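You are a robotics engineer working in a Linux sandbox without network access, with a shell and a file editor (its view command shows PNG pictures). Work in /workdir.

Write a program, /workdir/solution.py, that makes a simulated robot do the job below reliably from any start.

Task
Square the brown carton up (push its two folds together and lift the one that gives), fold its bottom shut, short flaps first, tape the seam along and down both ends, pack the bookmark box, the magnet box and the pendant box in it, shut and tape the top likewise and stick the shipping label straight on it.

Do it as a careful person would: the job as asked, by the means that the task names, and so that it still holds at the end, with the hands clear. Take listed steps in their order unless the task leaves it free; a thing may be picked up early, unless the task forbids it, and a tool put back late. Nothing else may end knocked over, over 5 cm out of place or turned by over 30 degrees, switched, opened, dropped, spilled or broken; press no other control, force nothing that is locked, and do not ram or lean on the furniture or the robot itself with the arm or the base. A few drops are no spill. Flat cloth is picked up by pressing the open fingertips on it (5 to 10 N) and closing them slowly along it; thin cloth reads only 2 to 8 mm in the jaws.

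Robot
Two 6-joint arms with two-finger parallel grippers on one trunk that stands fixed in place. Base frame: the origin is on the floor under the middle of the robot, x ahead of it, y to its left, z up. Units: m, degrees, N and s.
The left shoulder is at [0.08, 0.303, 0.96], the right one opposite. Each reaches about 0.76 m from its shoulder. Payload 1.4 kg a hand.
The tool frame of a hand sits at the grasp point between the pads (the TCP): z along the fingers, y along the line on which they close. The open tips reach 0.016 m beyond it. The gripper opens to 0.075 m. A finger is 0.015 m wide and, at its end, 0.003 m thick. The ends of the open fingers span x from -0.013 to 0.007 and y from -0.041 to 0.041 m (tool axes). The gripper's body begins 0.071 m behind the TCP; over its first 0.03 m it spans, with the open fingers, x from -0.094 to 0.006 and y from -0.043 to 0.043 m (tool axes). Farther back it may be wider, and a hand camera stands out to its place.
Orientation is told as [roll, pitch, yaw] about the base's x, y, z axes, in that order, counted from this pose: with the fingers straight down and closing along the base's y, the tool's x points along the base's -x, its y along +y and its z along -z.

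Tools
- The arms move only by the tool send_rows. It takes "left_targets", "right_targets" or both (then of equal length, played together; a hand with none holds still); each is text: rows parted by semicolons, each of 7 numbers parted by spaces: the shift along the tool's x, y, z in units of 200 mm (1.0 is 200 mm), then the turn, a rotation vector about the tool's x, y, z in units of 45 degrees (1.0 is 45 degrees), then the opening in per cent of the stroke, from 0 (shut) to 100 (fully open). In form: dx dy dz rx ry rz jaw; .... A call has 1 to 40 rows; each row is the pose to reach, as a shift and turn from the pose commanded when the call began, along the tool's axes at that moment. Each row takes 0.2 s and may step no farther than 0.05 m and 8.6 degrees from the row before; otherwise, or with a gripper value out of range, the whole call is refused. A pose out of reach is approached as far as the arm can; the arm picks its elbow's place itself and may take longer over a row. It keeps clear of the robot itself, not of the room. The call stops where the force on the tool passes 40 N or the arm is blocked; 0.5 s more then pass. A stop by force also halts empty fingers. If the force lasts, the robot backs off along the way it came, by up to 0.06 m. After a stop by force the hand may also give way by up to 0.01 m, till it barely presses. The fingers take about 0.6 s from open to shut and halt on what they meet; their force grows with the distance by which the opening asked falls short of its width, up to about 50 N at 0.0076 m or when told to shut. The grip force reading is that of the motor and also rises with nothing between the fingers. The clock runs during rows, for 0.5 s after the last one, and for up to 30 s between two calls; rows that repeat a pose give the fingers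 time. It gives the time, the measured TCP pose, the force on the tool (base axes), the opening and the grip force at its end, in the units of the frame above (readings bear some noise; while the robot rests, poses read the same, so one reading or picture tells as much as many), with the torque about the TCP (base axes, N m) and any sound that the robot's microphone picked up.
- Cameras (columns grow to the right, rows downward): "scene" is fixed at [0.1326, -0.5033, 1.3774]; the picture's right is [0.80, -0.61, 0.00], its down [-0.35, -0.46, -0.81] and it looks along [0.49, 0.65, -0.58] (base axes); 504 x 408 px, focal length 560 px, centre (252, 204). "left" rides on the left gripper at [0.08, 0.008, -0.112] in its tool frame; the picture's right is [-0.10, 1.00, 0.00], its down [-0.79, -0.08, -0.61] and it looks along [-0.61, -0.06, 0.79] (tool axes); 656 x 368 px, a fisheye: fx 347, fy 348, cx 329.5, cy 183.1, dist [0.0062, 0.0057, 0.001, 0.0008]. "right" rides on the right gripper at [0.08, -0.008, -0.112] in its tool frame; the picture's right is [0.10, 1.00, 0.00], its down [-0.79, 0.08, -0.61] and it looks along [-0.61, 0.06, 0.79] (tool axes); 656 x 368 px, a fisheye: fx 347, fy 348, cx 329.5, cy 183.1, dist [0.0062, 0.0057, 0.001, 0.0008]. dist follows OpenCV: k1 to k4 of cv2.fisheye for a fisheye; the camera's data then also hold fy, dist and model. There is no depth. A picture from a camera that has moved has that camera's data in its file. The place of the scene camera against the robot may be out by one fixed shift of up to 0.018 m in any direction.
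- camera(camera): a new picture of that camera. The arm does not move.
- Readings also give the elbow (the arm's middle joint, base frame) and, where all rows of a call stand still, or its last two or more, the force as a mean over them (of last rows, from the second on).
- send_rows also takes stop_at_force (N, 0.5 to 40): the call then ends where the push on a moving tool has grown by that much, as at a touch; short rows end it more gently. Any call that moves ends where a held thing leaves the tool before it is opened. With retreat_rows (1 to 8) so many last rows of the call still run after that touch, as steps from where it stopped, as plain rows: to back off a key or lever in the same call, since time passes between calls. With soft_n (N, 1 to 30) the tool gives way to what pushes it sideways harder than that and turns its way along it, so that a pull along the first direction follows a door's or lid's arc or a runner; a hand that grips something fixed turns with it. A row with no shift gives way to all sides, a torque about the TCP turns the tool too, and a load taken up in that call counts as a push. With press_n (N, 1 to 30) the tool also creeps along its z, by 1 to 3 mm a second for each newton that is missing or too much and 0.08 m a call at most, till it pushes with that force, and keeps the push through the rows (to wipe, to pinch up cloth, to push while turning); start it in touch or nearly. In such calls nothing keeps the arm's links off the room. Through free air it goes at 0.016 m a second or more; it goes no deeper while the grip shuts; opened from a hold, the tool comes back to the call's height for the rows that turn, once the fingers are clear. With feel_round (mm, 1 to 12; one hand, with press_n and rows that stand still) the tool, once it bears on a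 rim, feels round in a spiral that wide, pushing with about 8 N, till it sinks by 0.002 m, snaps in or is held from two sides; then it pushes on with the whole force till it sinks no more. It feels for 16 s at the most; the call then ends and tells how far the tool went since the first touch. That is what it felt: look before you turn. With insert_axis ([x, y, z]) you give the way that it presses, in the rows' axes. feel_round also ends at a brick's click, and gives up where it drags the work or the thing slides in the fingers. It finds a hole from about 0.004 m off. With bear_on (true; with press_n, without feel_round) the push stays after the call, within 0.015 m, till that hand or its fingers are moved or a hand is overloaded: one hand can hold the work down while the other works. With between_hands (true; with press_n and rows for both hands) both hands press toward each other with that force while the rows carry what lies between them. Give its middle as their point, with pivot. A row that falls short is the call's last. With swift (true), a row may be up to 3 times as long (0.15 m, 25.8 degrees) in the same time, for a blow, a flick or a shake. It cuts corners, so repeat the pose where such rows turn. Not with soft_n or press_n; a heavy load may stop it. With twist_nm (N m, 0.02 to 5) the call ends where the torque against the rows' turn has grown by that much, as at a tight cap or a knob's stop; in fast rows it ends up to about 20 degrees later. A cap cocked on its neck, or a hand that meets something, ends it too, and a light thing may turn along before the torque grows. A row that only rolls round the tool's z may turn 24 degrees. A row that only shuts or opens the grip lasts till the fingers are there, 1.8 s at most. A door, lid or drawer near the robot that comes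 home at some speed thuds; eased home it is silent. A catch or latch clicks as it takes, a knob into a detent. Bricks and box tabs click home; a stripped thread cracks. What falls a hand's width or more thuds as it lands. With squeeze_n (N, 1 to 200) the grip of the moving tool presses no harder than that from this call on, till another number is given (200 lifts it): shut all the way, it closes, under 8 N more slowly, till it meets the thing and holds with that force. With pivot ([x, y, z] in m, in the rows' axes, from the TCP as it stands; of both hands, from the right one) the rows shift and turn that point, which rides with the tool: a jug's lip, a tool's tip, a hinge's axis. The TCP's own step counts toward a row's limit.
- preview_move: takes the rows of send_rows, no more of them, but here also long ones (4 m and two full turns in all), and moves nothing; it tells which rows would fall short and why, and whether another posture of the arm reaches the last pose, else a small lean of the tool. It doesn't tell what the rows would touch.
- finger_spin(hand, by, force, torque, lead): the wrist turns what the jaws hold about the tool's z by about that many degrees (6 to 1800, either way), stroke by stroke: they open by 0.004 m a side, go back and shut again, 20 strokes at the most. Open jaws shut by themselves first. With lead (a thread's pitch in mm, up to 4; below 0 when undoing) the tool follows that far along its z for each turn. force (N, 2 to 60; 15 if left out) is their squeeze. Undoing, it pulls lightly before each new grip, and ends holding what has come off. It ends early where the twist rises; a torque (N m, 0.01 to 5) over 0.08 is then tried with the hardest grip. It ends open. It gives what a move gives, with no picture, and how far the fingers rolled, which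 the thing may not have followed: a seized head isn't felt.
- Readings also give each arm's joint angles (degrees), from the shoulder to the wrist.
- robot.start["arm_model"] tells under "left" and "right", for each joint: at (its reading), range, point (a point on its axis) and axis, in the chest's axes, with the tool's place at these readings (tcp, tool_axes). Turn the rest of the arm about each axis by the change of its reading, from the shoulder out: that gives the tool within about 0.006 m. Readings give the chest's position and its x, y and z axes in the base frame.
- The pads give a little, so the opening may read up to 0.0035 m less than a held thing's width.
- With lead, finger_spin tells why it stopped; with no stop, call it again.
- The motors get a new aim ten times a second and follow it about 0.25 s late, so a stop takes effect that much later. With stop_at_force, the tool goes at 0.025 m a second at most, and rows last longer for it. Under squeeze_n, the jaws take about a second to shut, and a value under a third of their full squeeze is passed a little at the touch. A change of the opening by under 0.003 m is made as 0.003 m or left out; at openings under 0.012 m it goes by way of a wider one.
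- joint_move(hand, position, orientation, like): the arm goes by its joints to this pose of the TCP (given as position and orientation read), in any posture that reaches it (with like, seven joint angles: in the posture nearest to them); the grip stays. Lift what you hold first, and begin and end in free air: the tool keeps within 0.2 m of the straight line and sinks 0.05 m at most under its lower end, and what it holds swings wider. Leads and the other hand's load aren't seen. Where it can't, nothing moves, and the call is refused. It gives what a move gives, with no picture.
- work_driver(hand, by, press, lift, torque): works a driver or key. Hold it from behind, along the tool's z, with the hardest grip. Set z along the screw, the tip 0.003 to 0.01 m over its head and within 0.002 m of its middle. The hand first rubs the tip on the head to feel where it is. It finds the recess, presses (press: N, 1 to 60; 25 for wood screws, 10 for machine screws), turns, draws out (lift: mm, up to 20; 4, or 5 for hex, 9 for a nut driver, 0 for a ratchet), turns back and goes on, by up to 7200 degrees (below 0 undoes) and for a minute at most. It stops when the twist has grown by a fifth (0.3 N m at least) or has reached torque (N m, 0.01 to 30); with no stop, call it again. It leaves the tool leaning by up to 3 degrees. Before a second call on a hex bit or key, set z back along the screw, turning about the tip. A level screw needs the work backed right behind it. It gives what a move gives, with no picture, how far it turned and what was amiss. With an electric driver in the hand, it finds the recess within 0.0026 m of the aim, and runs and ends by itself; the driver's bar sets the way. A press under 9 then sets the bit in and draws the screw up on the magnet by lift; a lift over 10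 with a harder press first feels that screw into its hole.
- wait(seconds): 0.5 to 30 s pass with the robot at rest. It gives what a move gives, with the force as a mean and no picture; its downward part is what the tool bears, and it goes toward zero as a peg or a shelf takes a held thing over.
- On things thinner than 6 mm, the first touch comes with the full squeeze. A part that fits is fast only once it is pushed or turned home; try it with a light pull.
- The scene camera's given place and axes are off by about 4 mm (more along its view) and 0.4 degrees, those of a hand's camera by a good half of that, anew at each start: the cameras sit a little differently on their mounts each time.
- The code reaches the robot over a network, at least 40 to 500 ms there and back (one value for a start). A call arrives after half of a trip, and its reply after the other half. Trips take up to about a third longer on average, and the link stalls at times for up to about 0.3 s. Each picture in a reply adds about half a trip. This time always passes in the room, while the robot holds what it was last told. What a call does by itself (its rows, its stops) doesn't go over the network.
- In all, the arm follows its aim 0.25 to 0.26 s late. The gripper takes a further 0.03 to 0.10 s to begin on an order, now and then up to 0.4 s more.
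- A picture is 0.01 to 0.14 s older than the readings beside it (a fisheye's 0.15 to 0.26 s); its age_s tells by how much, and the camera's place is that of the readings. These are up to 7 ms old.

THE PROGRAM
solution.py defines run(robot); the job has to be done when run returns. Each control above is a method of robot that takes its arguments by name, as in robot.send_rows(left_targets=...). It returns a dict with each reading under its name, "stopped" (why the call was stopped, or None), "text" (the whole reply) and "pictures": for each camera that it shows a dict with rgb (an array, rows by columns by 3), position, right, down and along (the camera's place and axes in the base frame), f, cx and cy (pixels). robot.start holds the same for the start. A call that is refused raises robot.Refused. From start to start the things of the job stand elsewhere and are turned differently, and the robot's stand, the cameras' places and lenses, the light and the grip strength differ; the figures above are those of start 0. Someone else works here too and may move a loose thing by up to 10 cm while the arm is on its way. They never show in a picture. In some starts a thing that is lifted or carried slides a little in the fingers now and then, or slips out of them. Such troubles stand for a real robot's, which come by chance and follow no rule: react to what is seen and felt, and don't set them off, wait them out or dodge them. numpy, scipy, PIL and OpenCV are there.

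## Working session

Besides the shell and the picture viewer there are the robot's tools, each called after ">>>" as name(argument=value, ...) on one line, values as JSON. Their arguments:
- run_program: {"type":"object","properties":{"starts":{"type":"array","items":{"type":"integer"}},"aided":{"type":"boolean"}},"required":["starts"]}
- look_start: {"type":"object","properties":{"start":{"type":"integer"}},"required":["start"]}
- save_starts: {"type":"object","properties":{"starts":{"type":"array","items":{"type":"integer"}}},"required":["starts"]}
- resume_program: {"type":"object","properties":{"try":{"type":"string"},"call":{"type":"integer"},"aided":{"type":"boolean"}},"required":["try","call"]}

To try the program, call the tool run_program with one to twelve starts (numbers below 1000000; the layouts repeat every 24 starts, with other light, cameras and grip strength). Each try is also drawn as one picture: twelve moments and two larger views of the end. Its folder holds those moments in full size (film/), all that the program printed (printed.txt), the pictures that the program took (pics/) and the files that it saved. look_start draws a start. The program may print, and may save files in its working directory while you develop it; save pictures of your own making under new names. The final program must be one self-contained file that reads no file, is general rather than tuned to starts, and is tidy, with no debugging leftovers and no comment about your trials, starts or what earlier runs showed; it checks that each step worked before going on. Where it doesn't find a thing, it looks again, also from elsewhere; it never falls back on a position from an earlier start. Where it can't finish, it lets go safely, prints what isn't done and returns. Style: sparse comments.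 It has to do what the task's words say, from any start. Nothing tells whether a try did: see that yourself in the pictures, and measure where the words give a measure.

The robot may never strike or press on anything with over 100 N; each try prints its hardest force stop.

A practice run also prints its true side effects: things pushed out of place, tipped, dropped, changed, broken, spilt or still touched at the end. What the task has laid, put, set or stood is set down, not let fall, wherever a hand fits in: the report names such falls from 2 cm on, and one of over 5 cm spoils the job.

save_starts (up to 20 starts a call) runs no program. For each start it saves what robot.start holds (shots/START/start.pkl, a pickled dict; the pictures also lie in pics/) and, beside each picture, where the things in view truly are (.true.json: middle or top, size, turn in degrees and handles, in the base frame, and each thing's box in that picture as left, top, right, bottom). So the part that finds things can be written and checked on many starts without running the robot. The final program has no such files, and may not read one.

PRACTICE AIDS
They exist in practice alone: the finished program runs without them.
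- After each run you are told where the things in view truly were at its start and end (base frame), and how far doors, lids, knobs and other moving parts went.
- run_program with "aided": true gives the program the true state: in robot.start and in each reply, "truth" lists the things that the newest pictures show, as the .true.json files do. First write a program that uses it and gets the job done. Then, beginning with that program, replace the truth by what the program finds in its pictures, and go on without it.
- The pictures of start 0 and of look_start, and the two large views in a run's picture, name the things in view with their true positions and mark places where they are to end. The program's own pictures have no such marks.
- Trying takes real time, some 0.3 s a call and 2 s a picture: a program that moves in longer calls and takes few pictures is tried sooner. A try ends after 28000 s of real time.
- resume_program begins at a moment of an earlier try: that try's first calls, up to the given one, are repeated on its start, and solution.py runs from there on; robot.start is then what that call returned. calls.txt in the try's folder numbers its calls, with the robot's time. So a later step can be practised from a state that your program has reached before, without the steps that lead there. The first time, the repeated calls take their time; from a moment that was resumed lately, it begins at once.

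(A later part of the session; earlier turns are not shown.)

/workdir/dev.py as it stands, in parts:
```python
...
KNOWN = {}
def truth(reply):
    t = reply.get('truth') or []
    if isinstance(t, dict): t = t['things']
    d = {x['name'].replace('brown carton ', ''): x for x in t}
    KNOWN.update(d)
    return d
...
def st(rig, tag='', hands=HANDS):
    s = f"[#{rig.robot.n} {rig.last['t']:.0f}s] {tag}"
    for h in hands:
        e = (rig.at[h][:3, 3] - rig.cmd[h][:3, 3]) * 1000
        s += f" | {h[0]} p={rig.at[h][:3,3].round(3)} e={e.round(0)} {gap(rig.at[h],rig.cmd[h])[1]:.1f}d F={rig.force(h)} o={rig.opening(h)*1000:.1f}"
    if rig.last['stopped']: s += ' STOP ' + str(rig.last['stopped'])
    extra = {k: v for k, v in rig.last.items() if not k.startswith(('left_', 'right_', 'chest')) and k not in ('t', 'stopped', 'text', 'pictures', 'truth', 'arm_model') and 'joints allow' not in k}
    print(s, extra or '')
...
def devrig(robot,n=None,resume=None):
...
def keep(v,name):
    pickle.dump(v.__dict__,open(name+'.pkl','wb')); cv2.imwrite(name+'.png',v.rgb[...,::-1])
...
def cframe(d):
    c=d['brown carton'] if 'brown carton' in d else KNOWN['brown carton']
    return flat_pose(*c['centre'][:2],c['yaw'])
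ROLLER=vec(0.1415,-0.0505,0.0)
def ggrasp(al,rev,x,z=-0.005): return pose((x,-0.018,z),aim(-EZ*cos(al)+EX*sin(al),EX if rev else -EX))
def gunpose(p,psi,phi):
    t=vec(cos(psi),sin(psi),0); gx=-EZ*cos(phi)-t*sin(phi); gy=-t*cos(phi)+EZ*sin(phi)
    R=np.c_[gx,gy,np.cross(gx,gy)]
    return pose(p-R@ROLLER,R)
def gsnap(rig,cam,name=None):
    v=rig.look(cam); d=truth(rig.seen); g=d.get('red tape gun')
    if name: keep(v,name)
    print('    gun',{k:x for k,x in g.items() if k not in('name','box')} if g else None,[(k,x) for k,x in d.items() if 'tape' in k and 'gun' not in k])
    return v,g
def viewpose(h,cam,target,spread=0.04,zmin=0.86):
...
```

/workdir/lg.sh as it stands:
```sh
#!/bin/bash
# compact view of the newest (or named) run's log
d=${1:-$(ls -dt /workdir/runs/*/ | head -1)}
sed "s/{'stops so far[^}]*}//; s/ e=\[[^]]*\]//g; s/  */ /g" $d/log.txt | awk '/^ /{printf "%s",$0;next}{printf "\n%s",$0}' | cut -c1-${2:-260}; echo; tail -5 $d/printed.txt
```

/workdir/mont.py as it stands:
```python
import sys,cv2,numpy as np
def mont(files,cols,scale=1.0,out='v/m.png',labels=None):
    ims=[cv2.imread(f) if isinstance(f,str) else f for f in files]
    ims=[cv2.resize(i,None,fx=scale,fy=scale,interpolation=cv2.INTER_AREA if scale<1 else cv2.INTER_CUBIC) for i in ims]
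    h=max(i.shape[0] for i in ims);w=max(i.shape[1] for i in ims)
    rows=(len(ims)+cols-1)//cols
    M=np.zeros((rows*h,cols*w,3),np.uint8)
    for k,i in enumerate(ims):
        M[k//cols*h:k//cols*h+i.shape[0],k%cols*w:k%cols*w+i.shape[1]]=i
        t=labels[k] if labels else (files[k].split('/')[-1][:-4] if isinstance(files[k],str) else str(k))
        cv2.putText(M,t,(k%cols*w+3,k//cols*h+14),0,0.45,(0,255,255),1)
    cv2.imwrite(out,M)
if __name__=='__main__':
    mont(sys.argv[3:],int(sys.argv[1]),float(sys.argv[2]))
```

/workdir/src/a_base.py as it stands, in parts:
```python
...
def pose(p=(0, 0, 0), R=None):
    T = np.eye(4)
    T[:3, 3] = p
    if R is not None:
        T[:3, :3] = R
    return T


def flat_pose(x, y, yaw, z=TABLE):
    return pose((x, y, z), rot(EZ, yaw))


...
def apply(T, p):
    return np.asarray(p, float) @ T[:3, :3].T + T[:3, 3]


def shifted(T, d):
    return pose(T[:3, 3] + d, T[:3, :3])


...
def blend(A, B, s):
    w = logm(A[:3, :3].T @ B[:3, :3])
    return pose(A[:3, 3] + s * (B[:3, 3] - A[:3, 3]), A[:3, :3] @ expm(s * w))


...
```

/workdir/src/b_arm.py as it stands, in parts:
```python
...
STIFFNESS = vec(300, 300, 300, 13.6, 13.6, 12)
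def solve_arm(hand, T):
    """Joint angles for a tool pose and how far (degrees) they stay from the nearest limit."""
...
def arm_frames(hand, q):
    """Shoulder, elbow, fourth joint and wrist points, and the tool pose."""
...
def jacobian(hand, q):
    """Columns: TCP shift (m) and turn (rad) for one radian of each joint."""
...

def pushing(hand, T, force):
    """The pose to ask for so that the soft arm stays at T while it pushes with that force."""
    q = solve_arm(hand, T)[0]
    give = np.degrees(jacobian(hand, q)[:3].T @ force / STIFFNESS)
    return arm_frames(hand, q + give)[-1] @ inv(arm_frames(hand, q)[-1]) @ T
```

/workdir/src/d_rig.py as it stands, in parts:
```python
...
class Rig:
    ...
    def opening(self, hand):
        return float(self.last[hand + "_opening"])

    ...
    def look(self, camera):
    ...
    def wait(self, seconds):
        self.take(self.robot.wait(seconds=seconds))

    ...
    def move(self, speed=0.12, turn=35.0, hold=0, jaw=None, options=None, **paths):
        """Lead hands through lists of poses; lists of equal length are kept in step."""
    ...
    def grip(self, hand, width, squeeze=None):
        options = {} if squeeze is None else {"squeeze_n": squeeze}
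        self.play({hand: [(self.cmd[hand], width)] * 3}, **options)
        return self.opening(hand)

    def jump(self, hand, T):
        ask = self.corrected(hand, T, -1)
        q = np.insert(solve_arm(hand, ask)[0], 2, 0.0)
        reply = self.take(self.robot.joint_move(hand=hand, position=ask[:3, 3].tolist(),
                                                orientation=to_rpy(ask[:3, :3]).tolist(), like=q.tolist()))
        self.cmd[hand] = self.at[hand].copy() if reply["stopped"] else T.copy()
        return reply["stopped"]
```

>>> run_program(starts=[11], aided=true)

```text
start 11: the program ran to its end; ended at 31 s after 25 calls; force stops 1, the hardest at 47 N; side effects: none; picture: runs/012_start11/film.png
truly, at the start (base frame, m): brown carton middle [0.435, -0.055, 0.742], turned -90.0 degrees; bookmark box middle [0.45, 0.175, 0.751], turned -93.0 degrees; brown carton inside top [0.39, -0.055, 0.818], turned -90.0 degrees; magnet box middle [0.344, 0.24, 0.755], turned 9.0 degrees; pendant box middle [0.613, -0.103, 0.757], turned 92.0 degrees; shipping label middle [0.585, 0.16, 0.815], turned -90.0 degrees; brown carton back bottom flap middle [0.346, -0.205, 0.751], turned to 0.0 degrees (shut 90.0, open 0.0); brown carton front bottom flap middle [0.346, -0.055, 0.742], turned to 0.0 degrees (shut 90.0, open 0.0); brown carton right bottom flap middle [0.35, -0.24, 0.744], turned to -0.0 degrees (shut 90.0, open 0.0); brown carton left bottom flap middle [0.35, -0.02, 0.748], turned to 0.0 degrees (shut 90.0, open 0.0); brown carton back wall middle [0.435, -0.205, 0.751], turned to 178.0 degrees (shut 90.0, open 0.0); brown carton right wall middle [0.435, -0.24, 0.744], turned to 2.0 degrees (shut 90.0, open 0.0);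 brown carton left wall middle [0.435, -0.02, 0.748], turned to 2.0 degrees (shut 90.0, open 0.0); brown carton back top flap middle [0.524, -0.205, 0.751], turned to 0.0 degrees (shut 90.0, open 0.0); label feeder middle [0.611, 0.16, 0.777], turned -90.0 degrees; brown carton front top flap middle [0.524, -0.055, 0.742], turned to 0.0 degrees (shut 90.0, open 0.0)
truly, at the end (base frame, m): magnet box middle [0.344, 0.24, 0.755], turned 9.0 degrees; pendant box middle [0.613, -0.103, 0.757], turned 92.0 degrees; shipping label middle [0.585, 0.16, 0.815], turned -90.0 degrees; red tape gun middle [0.448, -0.497, 0.769], turned 57.0 degrees; brown carton back wall middle [0.435, -0.205, 0.751], turned to 178.0 degrees (shut 90.0, open 0.0); brown carton right wall middle [0.435, -0.24, 0.744], turned to 2.0 degrees (shut 90.0, open 0.0); brown carton back bottom flap middle [0.346, -0.205, 0.751], turned to 0.0 degrees (shut 90.0, open 0.0); brown carton right bottom flap middle [0.35, -0.24, 0.744], turned to -0.0 degrees (shut 90.0, open 0.0); brown carton back top flap middle [0.524, -0.205, 0.751], turned to 0.0 degrees (shut 90.0, open 0.0); brown carton front bottom flap middle [0.346, -0.055, 0.742], turned to 0.0 degrees (shut 90.0, open 0.0); brown carton left wall middle [0.435, -0.02, 0.748], turned to 2.0 degrees (shut 90.0, open 0.0); brown carton left bottom flap middle [0.35, -0.02, 0.748], turned to 0.0 degrees (shut 90.0, open 0.0); brown carton left top flap middle [0.52, -0.02, 0.748], turned to 0.0 degrees (shut 90.0, open 0.0); leaflet middle [0.819, -0.16, 0.873], turned -90.0 degrees
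truly, parts that move: brown carton back bottom flap turns from 90 (shut) to 0 (open) degrees: 0 at the start, 0 to 0 on the way, 0 at the end; brown carton front bottom flap turns from 90 (shut) to 0 (open) degrees: 0 at the start, 0 to 0 on the way, 0 at the end; brown carton right bottom flap turns from 90 (shut) to 0 (open) degrees: -0 at the start, -0 to -0 on the way, -0 at the end; brown carton left bottom flap turns from 90 (shut) to 0 (open) degrees: 0 at the start, 0 to 0 on the way, 0 at the end; brown carton back wall turns from 90 (shut) to 0 (open) degrees: 178 at the start, 178 to 178 on the way, 178 at the end; brown carton right wall turns from 90 (shut) to 0 (open) degrees: 2 at the start, 2 to 2 on the way, 2 at the end; brown carton left wall turns from 90 (shut) to 0 (open) degrees: 2 at the start, 2 to 2 on the way, 2 at the end; brown carton back top flap turns from 90 (shut) to 0 (open) degrees: 0 at the start, 0 to 0 on the way, 0 at the end
```

```bash
cd /workdir && ./lg.sh; R=$(ls -d runs/* | tail -1); python3 mont.py 3 0.66 $R/a[0-9].png
```

```text
[#3 5s] at | r p=[ 0.425 -0.486 0.769] 0.2d F=[ 0.6 -0.8 0.2] o=45.0  gun {'centre': [0.483, -0.466, 0.769], 'size': [0.307, 0.125, 0.058], 'yaw': 2.0, 'tilt': 0, 'foot_top_z': [0.74, 0.798], 'handles': [[0.391, -0.487, 0.769]]} []
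[#5 7s] grip | r p=[ 0.425 -0.488 0.769] 0.5d F=[0.2 0.6 2.6] o=21.9  gun {'centre': [0.484, -0.461, 0.769], 'size': [0.307, 0.125, 0.058], 'yaw': 1.0, 'tilt': 0, 'foot_top_z': [0.74, 0.798], 'handles': [[0.39, -0.48, 0.769]]} []
[#7 9s] lift | r p=[ 0.416 -0.483 0.798] 2.4d F=[ 0.4 -0.5 -5.3] o=21.9  gun {'centre': [0.473, -0.457, 0.794], 'size': [0.307, 0.125, 0.058], 'yaw': 1.0, 'tilt': 3, 'foot_top_z': [0.757, 0.83], 'handles': [[0.38, -0.475, 0.797]]} []
[#9 11s] turned | r p=[ 0.422 -0.563 0.801] 2.1d F=[-2. 3.3 -4.5] o=21.9  gun {'centre': [0.445, -0.5, 0.799], 'size': [0.307, 0.125, 0.058], 'yaw': 57.0, 'tilt': 2, 'foot_top_z': [0.765, 0.832], 'handles': [[0.409, -0.588, 0.801]]} []
[#11 14s] down | r p=[ 0.425 -0.561 0.769] 0.6d F=[ 0.7 -0.1 1.4] o=21.9  gun {'centre': [0.448, -0.497, 0.769], 'size': [0.307, 0.125, 0.058], 'yaw': 57.0, 'tilt': 0, 'foot_top_z': [0.74, 0.798], 'handles': [[0.412, -0.585, 0.769]]} []
(array([-37.0484, 52.2058, 79.3153, 48.479 , 90. , 85.9516]), 32.04835830358277) (array([-37.0484, 44.0905, 70.0199, 65.8896, 90. , 85.9516]), 22.110382672590617) gun {'centre': [0.448, -0.497, 0.769], 'size': [0.307, 0.125, 0.058], 'yaw': 57.0, 'tilt': 0, 'fo
[#17 22s] at | r p=[ 0.443 -0.534 0.807] 0.0d F=[-2.9 1.1 4.8] o=44.7 STOP stopped in row 7 (right hand): the force on the tool passed its limit at 47 N (the readings are from after the stop); the commanded pose is now the measured one  gun {'centre': [0.447, 
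[#19 23s] grip | r p=[ 0.44 -0.532 0.805] 0.7d F=[-0.5 0.3 1.4] o=0.0  gun {'centre': [0.448, -0.497, 0.769], 'size': [0.307, 0.125, 0.058], 'yaw': 57.0, 'tilt': 0, 'foot_top_z': [0.74, 0.798], 'handles': [[0.412, -0.585, 0.769]]} []
[#21 25s] lift | r p=[ 0.442 -0.534 0.819] 1.0d F=[-0.5 0.4 -0.4] o=0.0  gun {'centre': [0.448, -0.497, 0.769], 'size': [0.307, 0.125, 0.058], 'yaw': 57.0, 'tilt': 0, 'foot_top_z': [0.74, 0.798], 'handles': [[0.412, -0.585, 0.769]]} [] gun {'centre': [0.448, -
```

View /workdir/v/m.png

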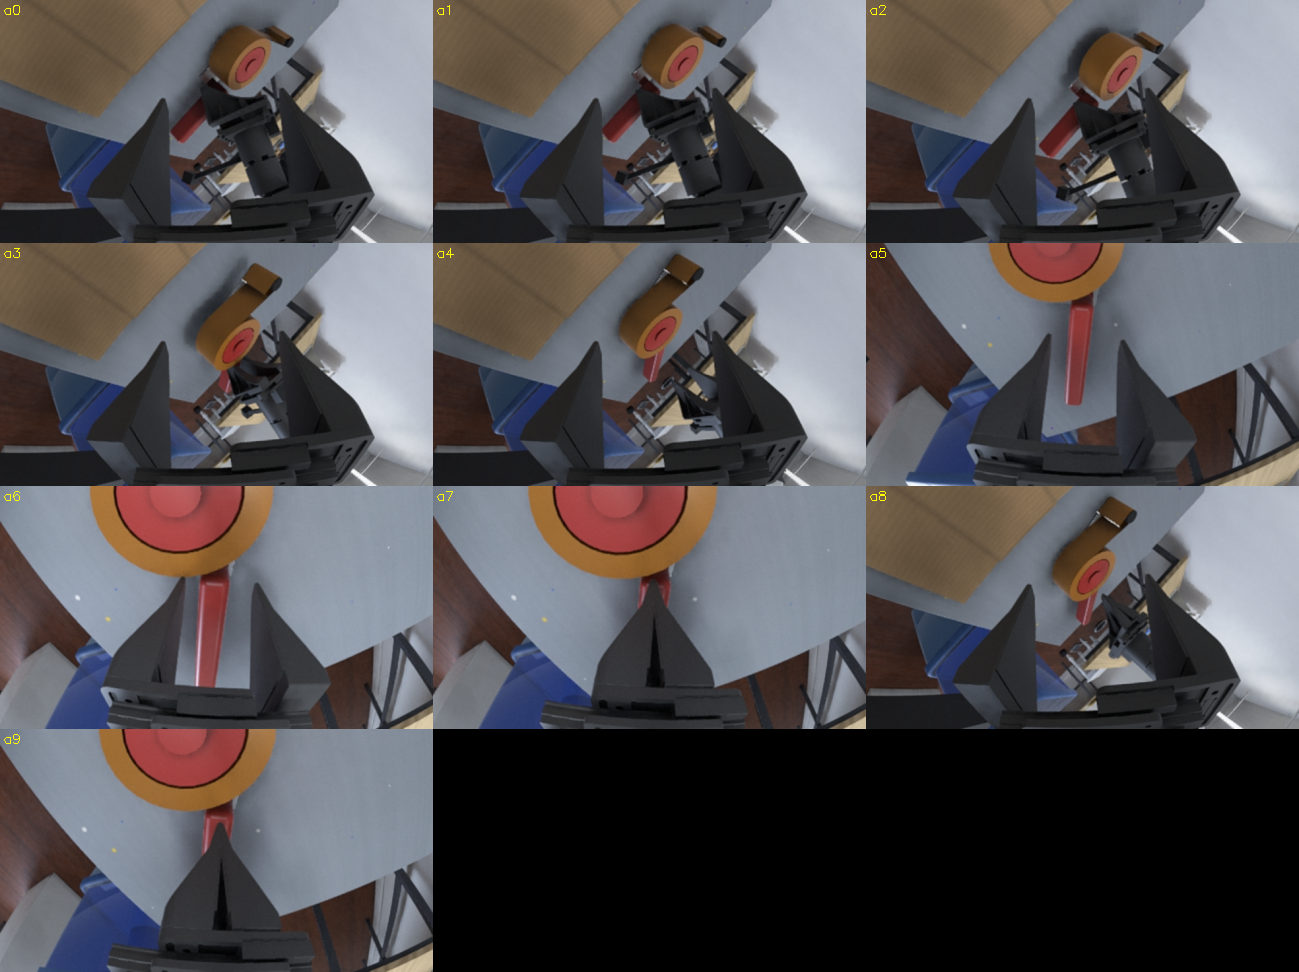

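```bash
cd /workdir && cut -c1-110 runs/012_start11/calls.txt | sed -n 12,20p
cat > solution.py <<'EOF'
import sys; sys.path.insert(0,'/workdir')
from dev import *
def run(robot):
    rig=devrig(robot,11,resume=('012_start11',16))
    up=lambda T,d:shifted(T,EZ*d)
    g=KNOWN['red tape gun']; G2=flat_pose(*g['centre'][:2],g['yaw'],0.769)
    H=ggrasp(0,1,-0.046)
    rig.move(right=[up(G2@H,0.06),up(G2@H,0.002)],speed=0.08,hold=2,jaw={'right':0.04}); st(rig,'at',['right']); gsnap(rig,'right','a0')
    rig.grip('right',0); st(rig,'grip',['right']); gsnap(rig,'right','a1')
    rig.move(right=up(G2@H,0.06),speed=0.06,hold=2); st(rig,'lift',['right']); gsnap(rig,'left','a2');gsnap(rig,'right','a3')
    rig.wait(3); gsnap(rig,'left')
    # hold the flat carton with the left hand
    C=cframe(KNOWN)
    psi=105
    t=vec(cos(psi),sin(psi),0); p0=vec(0.45,-0.27,0.752+0.012)
    T=gunpose(p0+EZ*0.06,psi,5)@H
    print([solve_arm('right',blend(up(G2@H,0.2),T,s))[1] for s in np.linspace(0,1,8)],solve_arm('right',T))
    Lh=pose((0.46,0.0,0.85),aim(-EZ*cos(35)-EY*sin(35),EY*-1))
    Lh=viewpose('left',vec(0.56,0.0,0.90),(0.45,-0.25,0.78),zmin=0.8)
    print(Lh,solve_arm('left',Lh))
    rig.jump('left',Lh)
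    rig.move(right=[up(G2@H,0.17),T],hold=2); st(rig,'vertical',['right']); gsnap(rig,'left','a4');gsnap(rig,'right','a5');gsnap(rig,'scene','a6')
    for dz in (0.02,0.01,0,-0.01):
        rig.move(right=gunpose(p0+EZ*dz,psi,5)@H,speed=0.04,hold=2); st(rig,f'dz {dz}',['right'])
    gsnap(rig,'left','a7')
EOF
```

```text
12 14.9 s send_rows
13 16.6 s send_rows
14 16.7 s camera
15 18.7 s joint_move
16 18.8 s camera
17 21.6 s send_rows
18 21.7 s camera
19 23.2 s send_rows
20 23.3 s camera
```

>>> resume_program(try="012_start11", call=16, aided=true)

```text
start 11: the program ran to its end; ended at 44 s after 19 calls; force stops 0; side effects: order gun is still touched; picture: runs/013_start11/film.png
truly, at the start (base frame, m): brown carton middle [0.435, -0.055, 0.742], turned -90.0 degrees; bookmark box middle [0.45, 0.175, 0.751], turned -93.0 degrees; brown carton inside top [0.39, -0.055, 0.818], turned -90.0 degrees; magnet box middle [0.344, 0.24, 0.755], turned 9.0 degrees; pendant box middle [0.613, -0.103, 0.757], turned 92.0 degrees; shipping label middle [0.585, 0.16, 0.815], turned -90.0 degrees; brown carton back bottom flap middle [0.346, -0.205, 0.751], turned to 0.0 degrees (shut 90.0, open 0.0); brown carton front bottom flap middle [0.346, -0.055, 0.742], turned to 0.0 degrees (shut 90.0, open 0.0); brown carton right bottom flap middle [0.35, -0.24, 0.744], turned to -0.0 degrees (shut 90.0, open 0.0); brown carton left bottom flap middle [0.35, -0.02, 0.748], turned to 0.0 degrees (shut 90.0, open 0.0); brown carton back wall middle [0.435, -0.205, 0.751], turned to 178.0 degrees (shut 90.0, open 0.0); brown carton right wall middle [0.435, -0.24, 0.744], turned to 2.0 degrees (shut 90.0, open 0.0); brown carton left wall middle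 [0.435, -0.02, 0.748], turned to 2.0 degrees (shut 90.0, open 0.0); brown carton back top flap middle [0.524, -0.205, 0.751], turned to 0.0 degrees (shut 90.0, open 0.0); label feeder middle [0.611, 0.16, 0.777], turned -90.0 degrees; brown carton front top flap middle [0.524, -0.055, 0.742], turned to 0.0 degrees (shut 90.0, open 0.0)
truly, at the end (base frame, m): brown carton middle [0.435, -0.055, 0.746], turned -90.0 degrees; bookmark box middle [0.45, 0.175, 0.751], turned -93.0 degrees; brown carton inside top [0.39, -0.058, 0.822], turned -90.0 degrees; magnet box middle [0.344, 0.24, 0.755], turned 9.0 degrees; pendant box middle [0.613, -0.103, 0.757], turned 92.0 degrees; shipping label middle [0.585, 0.16, 0.815], turned -90.0 degrees; red tape gun middle [0.463, -0.297, 0.906], turned -87.0 degrees; brown carton front top flap middle [0.524, -0.055, 0.746], turned to -0.0 degrees (shut 90.0, open 0.0); brown carton back top flap middle [0.524, -0.205, 0.749], turned to 0.0 degrees (shut 90.0, open 0.0); brown carton left top flap middle [0.52, -0.02, 0.753], turned to 0.0 degrees (shut 90.0, open 0.0); brown carton back wall middle [0.435, -0.205, 0.749], turned to 178.0 degrees (shut 90.0, open 0.0); brown carton left wall middle [0.435, -0.02, 0.753], turned to 2.0 degrees (shut 90.0, open 0.0); brown carton right wall middle [0.435, -0.24, 0.742], turned to 2.0 degrees (shut 90.0, open 0.0); brown carton front bottom flap middle [0.346, -0.055, 0.746], turned to -0.0 degrees (shut 90.0, open 0.0); brown carton back bottom flap middle [0.346, -0.205, 0.749], turned to 0.0 degrees (shut 90.0, open 0.0); brown carton left bottom flap middle [0.35, -0.02, 0.753], turned to 0.0 degrees (shut 90.0, open 0.0)
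truly, parts that move: brown carton back bottom flap turns from 90 (shut) to 0 (open) degrees: 0 at the start, 0 to 0 on the way, 0 at the end; brown carton front bottom flap turns from 90 (shut) to 0 (open) degrees: 0 at the start, 0 to 0 on the way, -0 at the end; brown carton right bottom flap turns from 90 (shut) to 0 (open) degrees: -0 at the start, -0 to -0 on the way, -0 at the end; brown carton left bottom flap turns from 90 (shut) to 0 (open) degrees: 0 at the start, 0 to 0 on the way, 0 at the end; brown carton back wall turns from 90 (shut) to 0 (open) degrees: 178 at the start, 178 to 178 on the way, 178 at the end; brown carton right wall turns from 90 (shut) to 0 (open) degrees: 2 at the start, 2 to 2 on the way, 2 at the end; brown carton left wall turns from 90 (shut) to 0 (open) degrees: 2 at the start, 2 to 2 on the way, 2 at the end; brown carton back top flap turns from 90 (shut) to 0 (open) degrees: 0 at the start, 0 to 0 on the way, 0 at the end
```

```bash
cd /workdir && R=$(ls -d runs/* | tail -1); cut -c1-250 $R/log.txt; python3 mont.py 3 0.66 $R/a[0-9].png
```

```text
[#17 21s] at | r p=[ 0.439 -0.545  0.768] e=[1. 0. 2.] 0.2d F=[-0.1 -0.1  0.3] o=39.9 
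    gun {'centre': [0.448, -0.497, 0.769], 'size': [0.307, 0.125, 0.058], 'yaw': 57.0, 'tilt': 0, 'foot_top_z': [0.74, 0.798], 'handles': [[0.412, -0.585, 0.769]]} []
[#19 23s] grip | r p=[ 0.437 -0.544  0.767] e=[-1.  1.  1.] 0.3d F=[ 1.4 -1.4  4.3] o=21.9 
    gun {'centre': [0.449, -0.498, 0.769], 'size': [0.307, 0.125, 0.058], 'yaw': 57.0, 'tilt': 0, 'foot_top_z': [0.74, 0.798], 'handles': [[0.413, -0.586, 0.769]]} []
[#21 25s] lift | r p=[ 0.436 -0.549  0.818] e=[-2. -3. -6.] 1.2d F=[ 1.4 -0.3 -5.1] o=21.9 
    gun {'centre': [0.448, -0.503, 0.818], 'size': [0.307, 0.125, 0.058], 'yaw': 57.0, 'tilt': 1, 'foot_top_z': [0.785, 0.851], 'handles': [[0.413, -0.591, 0.82]]} []
    gun {'centre': [0.448, -0.503, 0.818], 'size': [0.307, 0.125, 0.058], 'yaw': 57.0, 'tilt': 2, 'foot_top_z': [0.785, 0.851], 'handles': [[0.413, -0.591, 0.82]]} []
    gun {'centre': [0.449, -0.503, 0.818], 'size': [0.307, 0.125, 0.058], 'yaw': 57.0, 'tilt': 2, 'foot_top_z': [0.785, 0.851], 'handles': [[0.413, -0.591, 0.82]]} []
[-1.624694036520566, 25.308531174737993, 47.66657649978316, 57.04483211177447, 42.37399023599636, 31.08216563718713, 23.688953670992106, 20.622825256554364] (array([ -5.6619, -10.6589, 154.3772, -53.7182,  69.3381,  -5.    ]), 20.622825256554364)
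[[ 0.6892  0.7176 -0.1002  0.4936]
 [ 0.4493 -0.5317 -0.718  -0.1164]
 [-0.5685  0.4498 -0.6888  0.8683]
 [ 0.      0.      0.      1.    ]] (array([ 37.0216,  57.1574,  53.2961,  42.4573,  50.6887, -89.4361]), 24.535289299285296)
[#27 37s] vertical | r p=[ 0.454 -0.284  0.993] e=[ -5.   0. -20.] 5.1d F=[-1.1 -1.  -3.1] o=21.9 
    gun {'centre': [0.456, -0.298, 0.955], 'size': [0.307, 0.125, 0.058], 'yaw': -141.0, 'tilt': 85, 'foot_top_z': [0.798, 1.112], 'handles': [[0.458, -0.276, 1.048]]} []
    gun {'centre': [0.456, -0.298, 0.955], 'size': [0.307, 0.125, 0.058], 'yaw': -141.0, 'tilt': 85, 'foot_top_z': [0.798, 1.112], 'handles': [[0.458, -0.276, 1.048]]} []
    gun {'centre': [0.456, -0.298, 0.955], 'size': [0.307, 0.125, 0.058], 'yaw': -141.0, 'tilt': 85, 'foot_top_z': [0.798, 1.112], 'handles': [[0.458, -0.276, 1.048]]} []
[#31 40s] dz 0.02 | r p=[ 0.454 -0.284  0.954] e=[ -5.  -0. -20.] 5.2d F=[ 0.5  0.4 -2.8] o=21.9 
[#32 41s] dz 0.01 | r p=[ 0.454 -0.283  0.944] e=[ -5.   2. -20.] 5.1d F=[ 0.9 -0.8 -3.2] o=21.9 
[#33 43s] dz 0 | r p=[ 0.456 -0.284  0.941] e=[ -3.   1. -13.] 3.6d F=[-0.2 -0.6 -0.2] o=21.9 
[#34 44s] dz -0.01 | r p=[ 0.458 -0.284  0.94 ] e=[-0. -0. -4.] 1.5d F=[-0.2 -1.1  0.6] o=21.9 
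    gun {'centre': [0.463, -0.297, 0.906], 'size': [0.307, 0.125, 0.058], 'yaw': -87.0, 'tilt': 89, 'foot_top_z': [0.749, 1.063], 'handles': [[0.458, -0.275, 0.998]]} []
```

View /workdir/v/m.png

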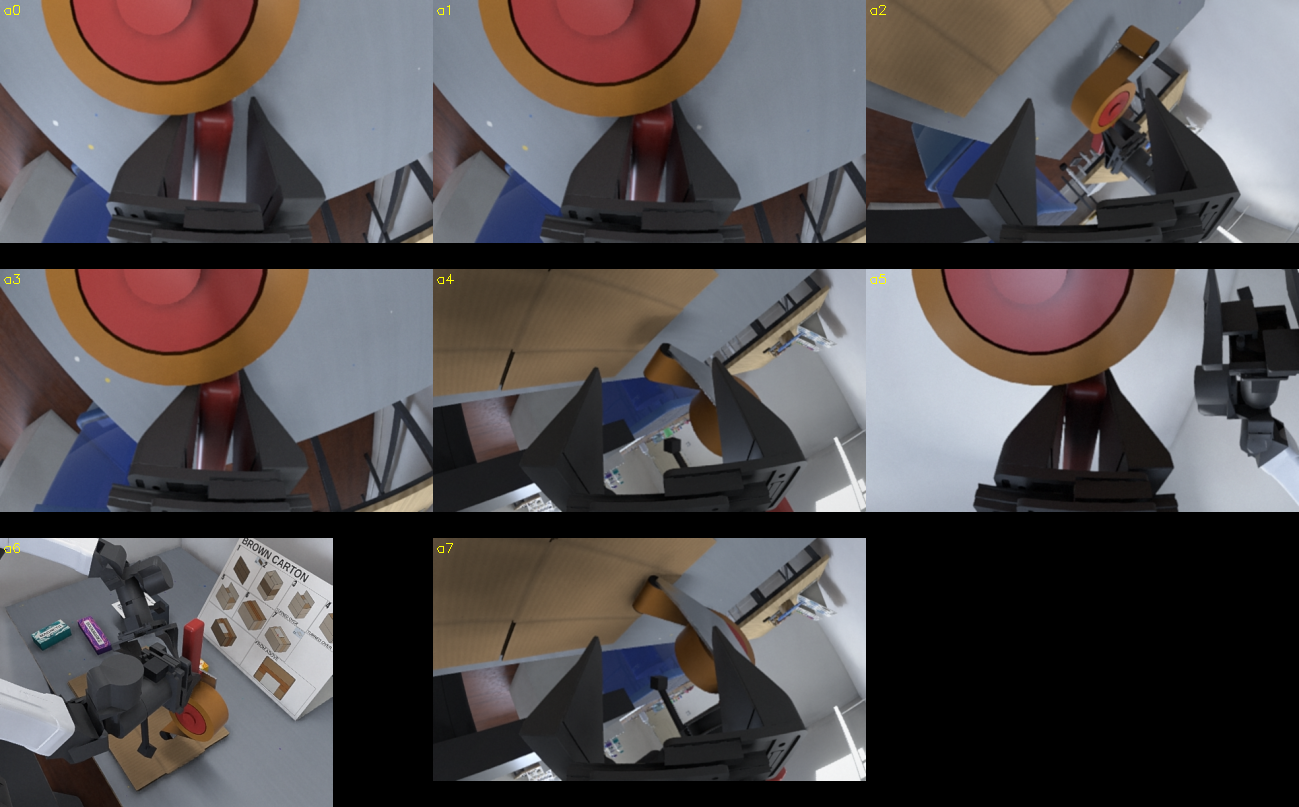

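```bash
cd /workdir
python3 - <<'EOF'
import re
s=open('src/b_arm.py').read()
i=s.index('def pushing')
s=s[:i]+'''def pushing(hand, T, *loads):
    """The pose to ask for so that the soft arm stays at T while it exerts each (force, point)."""
    wrench = np.zeros(6)
    for load in loads:
        force, point = load if isinstance(load, tuple) else (load, T[:3, 3])
        wrench += np.r_[force, np.cross(point - T[:3, 3], force)]
    q = solve_arm(hand, T)[0]
    give = np.degrees(jacobian(hand, q).T @ wrench / STIFFNESS)
    return arm_frames(hand, q + give)[-1] @ inv(arm_frames(hand, q)[-1]) @ T
'''
open('src/b_arm.py','w').write(s)
EOF
cat >> dev.py <<'EOF'
HREV=ggrasp(0,1,-0.046)
def gcmd(p,psi,phi,F=(0,0,0)):
    G=gunpose(np.asarray(p,float),psi,phi)
    return pushing('right',G@HREV,(EZ*4.7,apply(G,(0.025,-0.005,-0.003))),(np.asarray(F,float),np.asarray(p,float)))
def gst(rig,tag):
    G=rig.at['right']@inv(HREV); p=apply(G,ROLLER)
    print(f"[#{rig.robot.n}] {tag} roller={p.round(3)} gx={G[:3,0].round(2)} F={rig.force('right')-vec(0,0,-4.7)} o={rig.opening('right')*1000:.1f}",rig.last['stopped'] or '',[v for k,v in rig.last.items() if 'sound' in k or 'hear' in k])
def csnap(rig,cam,name=None):
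    v=rig.look(cam); d=truth(rig.seen); c=d.get('brown carton'); g=d.get('red tape gun')
    if name: keep(v,name)
    print('     ',name,c and (c['centre'],c['yaw'],c['tilt']),g and (g['centre'],g['tilt']),[k for k in d if 'tape' in k and 'gun' not in k])
    return v
EOF
cat > solution.py <<'EOF'
import sys; sys.path.insert(0,'/workdir')
from dev import *
def run(robot):
    rig=devrig(robot,11,resume=('013_start11',30))
    psi=105
    t=vec(cos(psi),sin(psi),0); p0=vec(0.45,-0.27,0.751+0.012)
    Lh=viewpose('left',vec(0.30,-0.02,0.87),(0.44,-0.22,0.76),zmin=0.79,spread=0.02)
    print(Lh,solve_arm('left',Lh))
    rig.move(left=shifted(rig.cmd['left'],(-0.05,0.1,0.03)))
    rig.jump('left',Lh)
    rig.move(right=gcmd(p0+EZ*0.01,psi,5),speed=0.04,hold=2); gst(rig,'above'); csnap(rig,'left','a0')
    rig.move(right=gcmd(p0,psi,5,-EZ*8),speed=0.04,hold=2); gst(rig,'press'); csnap(rig,'left','a1')
    for i,s in enumerate((0.02,0.04,0.08,0.12)):
        rig.move(right=gcmd(p0+t*s,psi,5,-EZ*8),speed=0.04,hold=2); gst(rig,f's {s}'); csnap(rig,'left',f'a{i+2}')
    for i,(s,z) in enumerate(((0.12,0.01),(0.14,0.02),(0.16,0.03))):
        rig.move(right=gcmd(p0+t*s+EZ*z,psi,5),speed=0.04,hold=2); gst(rig,f's {s} {z}'); csnap(rig,'left',f'a{i+6}')
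EOF
cat > sh.sh <<'EOF'
#!/bin/bash
cd /workdir; R=$(ls -d runs/* | tail -1); cut -c1-${W:-230} $R/log.txt; python3 mont.py ${1:-3} ${2:-0.66} $(ls $R/a[0-9]*.png | sort -V)
EOF
chmod +x sh.sh
```

```text
(no output)
```

>>> resume_program(try="013_start11", call=30, aided=true)

```text
start 11: the program ran to its end; ended at 59 s after 20 calls; force stops 0; side effects: order gun is still touched; picture: runs/014_start11/film.png
truly, at the start (base frame, m): brown carton middle [0.435, -0.055, 0.742], turned -90.0 degrees; bookmark box middle [0.45, 0.175, 0.751], turned -93.0 degrees; brown carton inside top [0.39, -0.055, 0.818], turned -90.0 degrees; magnet box middle [0.344, 0.24, 0.755], turned 9.0 degrees; pendant box middle [0.613, -0.103, 0.757], turned 92.0 degrees; shipping label middle [0.585, 0.16, 0.815], turned -90.0 degrees; brown carton back bottom flap middle [0.346, -0.205, 0.751], turned to 0.0 degrees (shut 90.0, open 0.0); brown carton front bottom flap middle [0.346, -0.055, 0.742], turned to 0.0 degrees (shut 90.0, open 0.0); brown carton right bottom flap middle [0.35, -0.24, 0.744], turned to -0.0 degrees (shut 90.0, open 0.0); brown carton left bottom flap middle [0.35, -0.02, 0.748], turned to 0.0 degrees (shut 90.0, open 0.0); brown carton back wall middle [0.435, -0.205, 0.751], turned to 178.0 degrees (shut 90.0, open 0.0); brown carton right wall middle [0.435, -0.24, 0.744], turned to 2.0 degrees (shut 90.0, open 0.0); brown carton left wall middle [0.435, -0.02, 0.748], turned to 2.0 degrees (shut 90.0, open 0.0); brown carton back top flap middle [0.524, -0.205, 0.751], turned to 0.0 degrees (shut 90.0, open 0.0); label feeder middle [0.611, 0.16, 0.777], turned -90.0 degrees; brown carton front top flap middle [0.524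, -0.055, 0.742], turned to 0.0 degrees (shut 90.0, open 0.0)
truly, at the end (base frame, m): brown carton middle [0.435, -0.055, 0.742], turned -90.0 degrees; brown carton inside top [0.39, -0.055, 0.818], turned -90.0 degrees; magnet box middle [0.344, 0.24, 0.755], turned 9.0 degrees; pendant box middle [0.613, -0.103, 0.757], turned 92.0 degrees; shipping label middle [0.585, 0.16, 0.815], turned -90.0 degrees; red tape gun middle [0.425, -0.154, 0.953], turned -63.0 degrees; brown carton back bottom flap middle [0.346, -0.205, 0.751], turned to 0.0 degrees (shut 90.0, open 0.0); brown carton front bottom flap middle [0.346, -0.055, 0.742], turned to -0.0 degrees (shut 90.0, open 0.0); brown carton back wall middle [0.435, -0.205, 0.751], turned to 178.0 degrees (shut 90.0, open 0.0); brown carton left bottom flap middle [0.35, -0.02, 0.748], turned to 0.0 degrees (shut 90.0, open 0.0); brown carton right bottom flap middle [0.35, -0.24, 0.744], turned to 0.0 degrees (shut 90.0, open 0.0); brown carton left wall middle [0.435, -0.02, 0.748], turned to 2.0 degrees (shut 90.0, open 0.0); brown carton right wall middle [0.435, -0.24, 0.744], turned to 2.0 degrees (shut 90.0, open 0.0); brown carton back top flap middle [0.524, -0.205, 0.751], turned to 0.0 degrees (shut 90.0, open 0.0); brown carton front top flap middle [0.524, -0.055, 0.742], turned to -0.0 degrees (shut 90.0, open 0.0); brown carton left top flap middle [0.52, -0.02, 0.748], turned to 0.0 degrees (shut 90.0, open 0.0)
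truly, parts that move: brown carton back bottom flap turns from 90 (shut) to 0 (open) degrees: 0 at the start, 0 to 0 on the way, 0 at the end; brown carton front bottom flap turns from 90 (shut) to 0 (open) degrees: 0 at the start, 0 to 0 on the way, -0 at the end; brown carton right bottom flap turns from 90 (shut) to 0 (open) degrees: -0 at the start, -0 to -0 on the way, 0 at the end; brown carton left bottom flap turns from 90 (shut) to 0 (open) degrees: 0 at the start, 0 to 0 on the way, 0 at the end; brown carton back wall turns from 90 (shut) to 0 (open) degrees: 178 at the start, 178 to 178 on the way, 178 at the end; brown carton right wall turns from 90 (shut) to 0 (open) degrees: 2 at the start, 2 to 2 on the way, 2 at the end; brown carton left wall turns from 90 (shut) to 0 (open) degrees: 2 at the start, 2 to 2 on the way, 2 at the end; brown carton back top flap turns from 90 (shut) to 0 (open) degrees: 0 at the start, 0 to 0 on the way, 0 at the end
```

```bash
cd /workdir && ./sh.sh
```

```text
[[ 0.4204  0.2429  0.8742  0.3643]
 [ 0.8829 -0.3314 -0.3326 -0.1279]
 [ 0.2089  0.9117 -0.3538  0.8137]
 [ 0.      0.      0.      1.    ]] (array([ 71.1582,  54.486 , 106.6021, -40.4384, 136.0498, -79.8026]), 38.19738751771051)
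[#33] above roller=[ 0.452 -0.269  0.775] gx=[ 0.03 -0.08 -1.  ] F=[-1.3 -0.1  2.4] o=21.9  []
      a0 ([0.435, -0.055, 0.742], -90.0, 0) ([0.464, -0.298, 0.929], 90) []
[#35] press roller=[ 0.436 -0.268  0.751] gx=[-0.03 -0.08 -1.  ] F=[-1.4 -0.9  5.1] o=21.9  []
      a1 ([0.435, -0.055, 0.746], -90.0, 2) ([0.459, -0.297, 0.906], 87) []
[#37] s 0.02 roller=[ 0.435 -0.252  0.752] gx=[-0.02 -0.08 -1.  ] F=[1.  0.1 4.4] o=21.9  []
      a2 ([0.435, -0.055, 0.746], -90.0, 2) ([0.455, -0.282, 0.907], 88) []
[#39] s 0.04 roller=[ 0.43  -0.234  0.752] gx=[-0.02 -0.09 -1.  ] F=[ 0.3 -1.4  5.7] o=21.9  []
      a3 ([0.435, -0.055, 0.746], -90.0, 2) ([0.45, -0.264, 0.908], 88) []
[#41] s 0.08 roller=[ 0.422 -0.199  0.753] gx=[-0.01 -0.1  -0.99] F=[-1.  -0.8  8.4] o=21.9  []
      a4 ([0.435, -0.055, 0.746], -90.0, 2) ([0.44, -0.229, 0.91], 88) []
[#43] s 0.12 roller=[ 0.411 -0.16   0.755] gx=[-0.01 -0.11 -0.99] F=[-0.4 -0.5  6.5] o=21.9  []
      a5 ([0.435, -0.055, 0.742], -90.0, 0) ([0.429, -0.19, 0.911], 88) []
[#45] s 0.12 0.01 roller=[ 0.419 -0.157  0.772] gx=[ 0.02 -0.1  -1.  ] F=[ 1.4 -0.6 -1. ] o=21.9  []
      a6 ([0.435, -0.055, 0.742], -90.0, 0) ([0.432, -0.189, 0.926], 90) []
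[#47] s 0.14 0.02 roller=[ 0.42  -0.164  0.782] gx=[ 0.04 -0.18 -0.98] F=[ 8.4 -8.4 -6.2] o=21.9  []
      a7 ([0.435, -0.055, 0.742], -90.0, 0) ([0.43, -0.185, 0.936], 89) []
[#49] s 0.16 0.03 roller=[ 0.416 -0.122  0.799] gx=[ 0.05 -0.1  -0.99] F=[ 1.4 -1.9  0.2] o=21.9  []
      a8 ([0.435, -0.055, 0.742], -90.0, 0) ([0.425, -0.154, 0.953], 91) []
```

View /workdir/v/m.png

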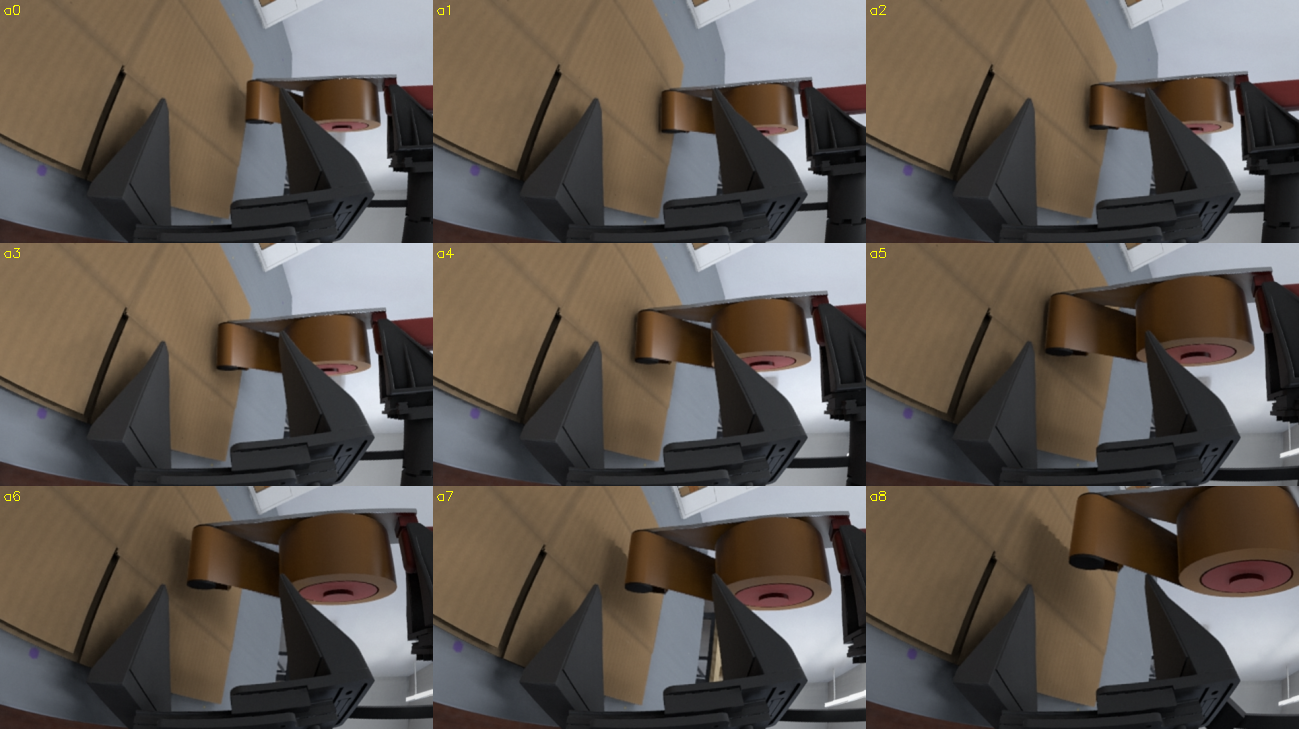

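```bash
cd /workdir && python3 -c "
import cv2,numpy as np
f=cv2.imread('runs/014_start11/film.png'); print(f.shape)
a=cv2.imread('runs/014_start11/a8.png'); b=f[600:1000,0:640]
cv2.imwrite('v/a.png',np.hstack([np.vstack([a,np.zeros((32,656,3),np.uint8)]),b]))"; cat runs/014_start11/printed.txt | tail -5 | cut -c1-300
```

```text
(1000, 1280, 3)
```

View /workdir/v/a.png

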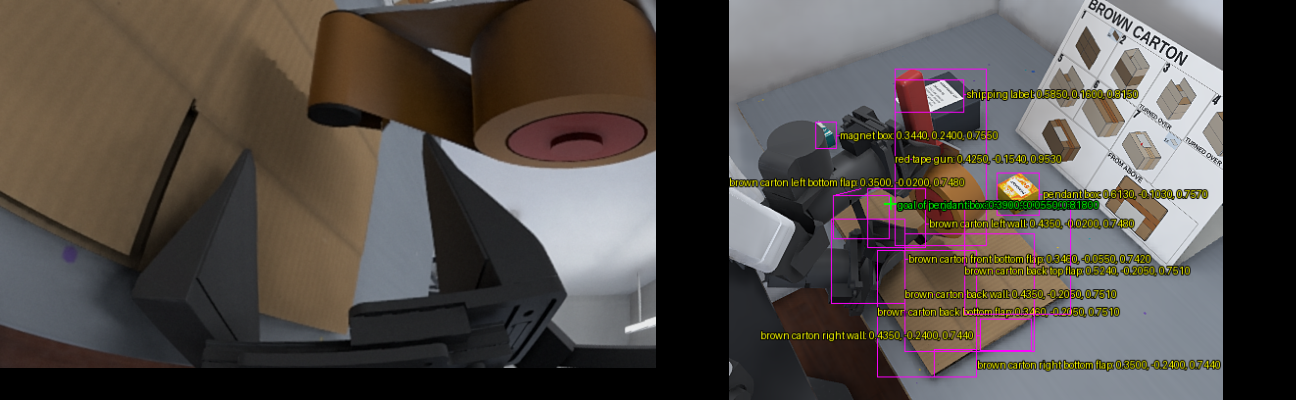

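```bash
cd /workdir && cat > solution.py <<'EOF'
import sys; sys.path.insert(0,'/workdir')
from dev import *
def run(robot):
    rig=devrig(robot,11,resume=('013_start11',30))
    psi=100
    t=vec(cos(psi),sin(psi),0)
    rig.move(left=shifted(rig.cmd['left'],(-0.0,0.15,0.0)))
    Lh=viewpose('left',vec(0.47,0.12,0.90),(0.47,-0.22,0.75),zmin=0.84,spread=0.02)
    rig.jump('left',Lh)
    for i,(x,phi,F,d) in enumerate(((0.47,5,20,1),(0.50,30,16,1),(0.53,-25,16,1),(0.47,5,16,-1),(0.5,44,16,1))):
        p0=vec(x,-0.22,0.751+0.012)
        a,b=p0-t*0.05*d,p0+t*0.05*d
        rig.move(right=gcmd(a+EZ*0.02,psi,phi))
        rig.move(right=gcmd(a,psi,phi,-EZ*F),speed=0.04,hold=4); gst(rig,f'press {phi} {F}')
        rig.move(right=gcmd(b,psi,phi,-EZ*F),speed=0.04,hold=2); gst(rig,f'end'); csnap(rig,'left',f'a{2*i}')
        rig.move(right=gcmd(b+EZ*0.03,psi,phi),speed=0.04,hold=2); gst(rig,f'up'); csnap(rig,'scene',f'a{2*i+1}')
EOF
```

```text
(no output)
```

>>> resume_program(try="013_start11", call=30, aided=true)

```text
start 11: the program ran to its end; ended at 108 s after 32 calls; force stops 0; side effects: order gun is still touched; picture: runs/015_start11/film.png
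truly, at the start (base frame, m): brown carton middle [0.435, -0.055, 0.742], turned -90.0 degrees; bookmark box middle [0.45, 0.175, 0.751], turned -93.0 degrees; brown carton inside top [0.39, -0.055, 0.818], turned -90.0 degrees; magnet box middle [0.344, 0.24, 0.755], turned 9.0 degrees; pendant box middle [0.613, -0.103, 0.757], turned 92.0 degrees; shipping label middle [0.585, 0.16, 0.815], turned -90.0 degrees; brown carton back bottom flap middle [0.346, -0.205, 0.751], turned to 0.0 degrees (shut 90.0, open 0.0); brown carton front bottom flap middle [0.346, -0.055, 0.742], turned to 0.0 degrees (shut 90.0, open 0.0); brown carton right bottom flap middle [0.35, -0.24, 0.744], turned to -0.0 degrees (shut 90.0, open 0.0); brown carton left bottom flap middle [0.35, -0.02, 0.748], turned to 0.0 degrees (shut 90.0, open 0.0); brown carton back wall middle [0.435, -0.205, 0.751], turned to 178.0 degrees (shut 90.0, open 0.0); brown carton right wall middle [0.435, -0.24, 0.744], turned to 2.0 degrees (shut 90.0, open 0.0); brown carton left wall middle [0.435, -0.02, 0.748], turned to 2.0 degrees (shut 90.0, open 0.0); brown carton back top flap middle [0.524, -0.205, 0.751], turned to 0.0 degrees (shut 90.0, open 0.0); label feeder middle [0.611, 0.16, 0.777], turned -90.0 degrees; brown carton front top flap middle [0.524, -0.055, 0.742], turned to 0.0 degrees (shut 90.0, open 0.0)
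truly, at the end (base frame, m): brown carton middle [0.435, -0.055, 0.742], turned -90.0 degrees; bookmark box middle [0.45, 0.175, 0.751], turned -93.0 degrees; brown carton inside top [0.39, -0.055, 0.818], turned -90.0 degrees; magnet box middle [0.344, 0.24, 0.755], turned 9.0 degrees; pendant box middle [0.613, -0.103, 0.757], turned 92.0 degrees; shipping label middle [0.585, 0.16, 0.815], turned -90.0 degrees; red tape gun middle [0.482, -0.125, 0.935], turned -87.0 degrees; brown carton left wall middle [0.435, -0.02, 0.748], turned to 2.0 degrees (shut 90.0, open 0.0); brown carton left top flap middle [0.52, -0.02, 0.748], turned to 0.0 degrees (shut 90.0, open 0.0); brown carton front top flap middle [0.524, -0.055, 0.742], turned to 0.0 degrees (shut 90.0, open 0.0); brown carton left bottom flap middle [0.35, -0.02, 0.748], turned to 0.0 degrees (shut 90.0, open 0.0); brown carton front bottom flap middle [0.346, -0.055, 0.742], turned to 0.0 degrees (shut 90.0, open 0.0); brown carton back top flap middle [0.524, -0.205, 0.751], turned to 0.4 degrees (shut 90.0, open 0.0); brown carton back wall middle [0.435, -0.205, 0.751], turned to 178.0 degrees (shut 90.0, open 0.0); label feeder middle [0.611, 0.16, 0.777], turned -90.0 degrees; brown carton right top flap middle [0.52, -0.24, 0.744], turned to 0.0 degrees (shut 90.0, open 0.0)
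truly, parts that move: brown carton back bottom flap turns from 90 (shut) to 0 (open) degrees: 0 at the start, 0 to 0 on the way, 0 at the end; brown carton front bottom flap turns from 90 (shut) to 0 (open) degrees: 0 at the start, 0 to 0 on the way, 0 at the end; brown carton right bottom flap turns from 90 (shut) to 0 (open) degrees: -0 at the start, -0 to -0 on the way, 0 at the end; brown carton left bottom flap turns from 90 (shut) to 0 (open) degrees: 0 at the start, 0 to 0 on the way, 0 at the end; brown carton back wall turns from 90 (shut) to 0 (open) degrees: 178 at the start, 178 to 178 on the way, 178 at the end; brown carton right wall turns from 90 (shut) to 0 (open) degrees: 2 at the start, 2 to 2 on the way, 2 at the end; brown carton left wall turns from 90 (shut) to 0 (open) degrees: 2 at the start, 2 to 2 on the way, 2 at the end; brown carton back top flap turns from 90 (shut) to 0 (open) degrees: 0 at the start, 0 to 0.5 on the way, 0.4 at the end
```

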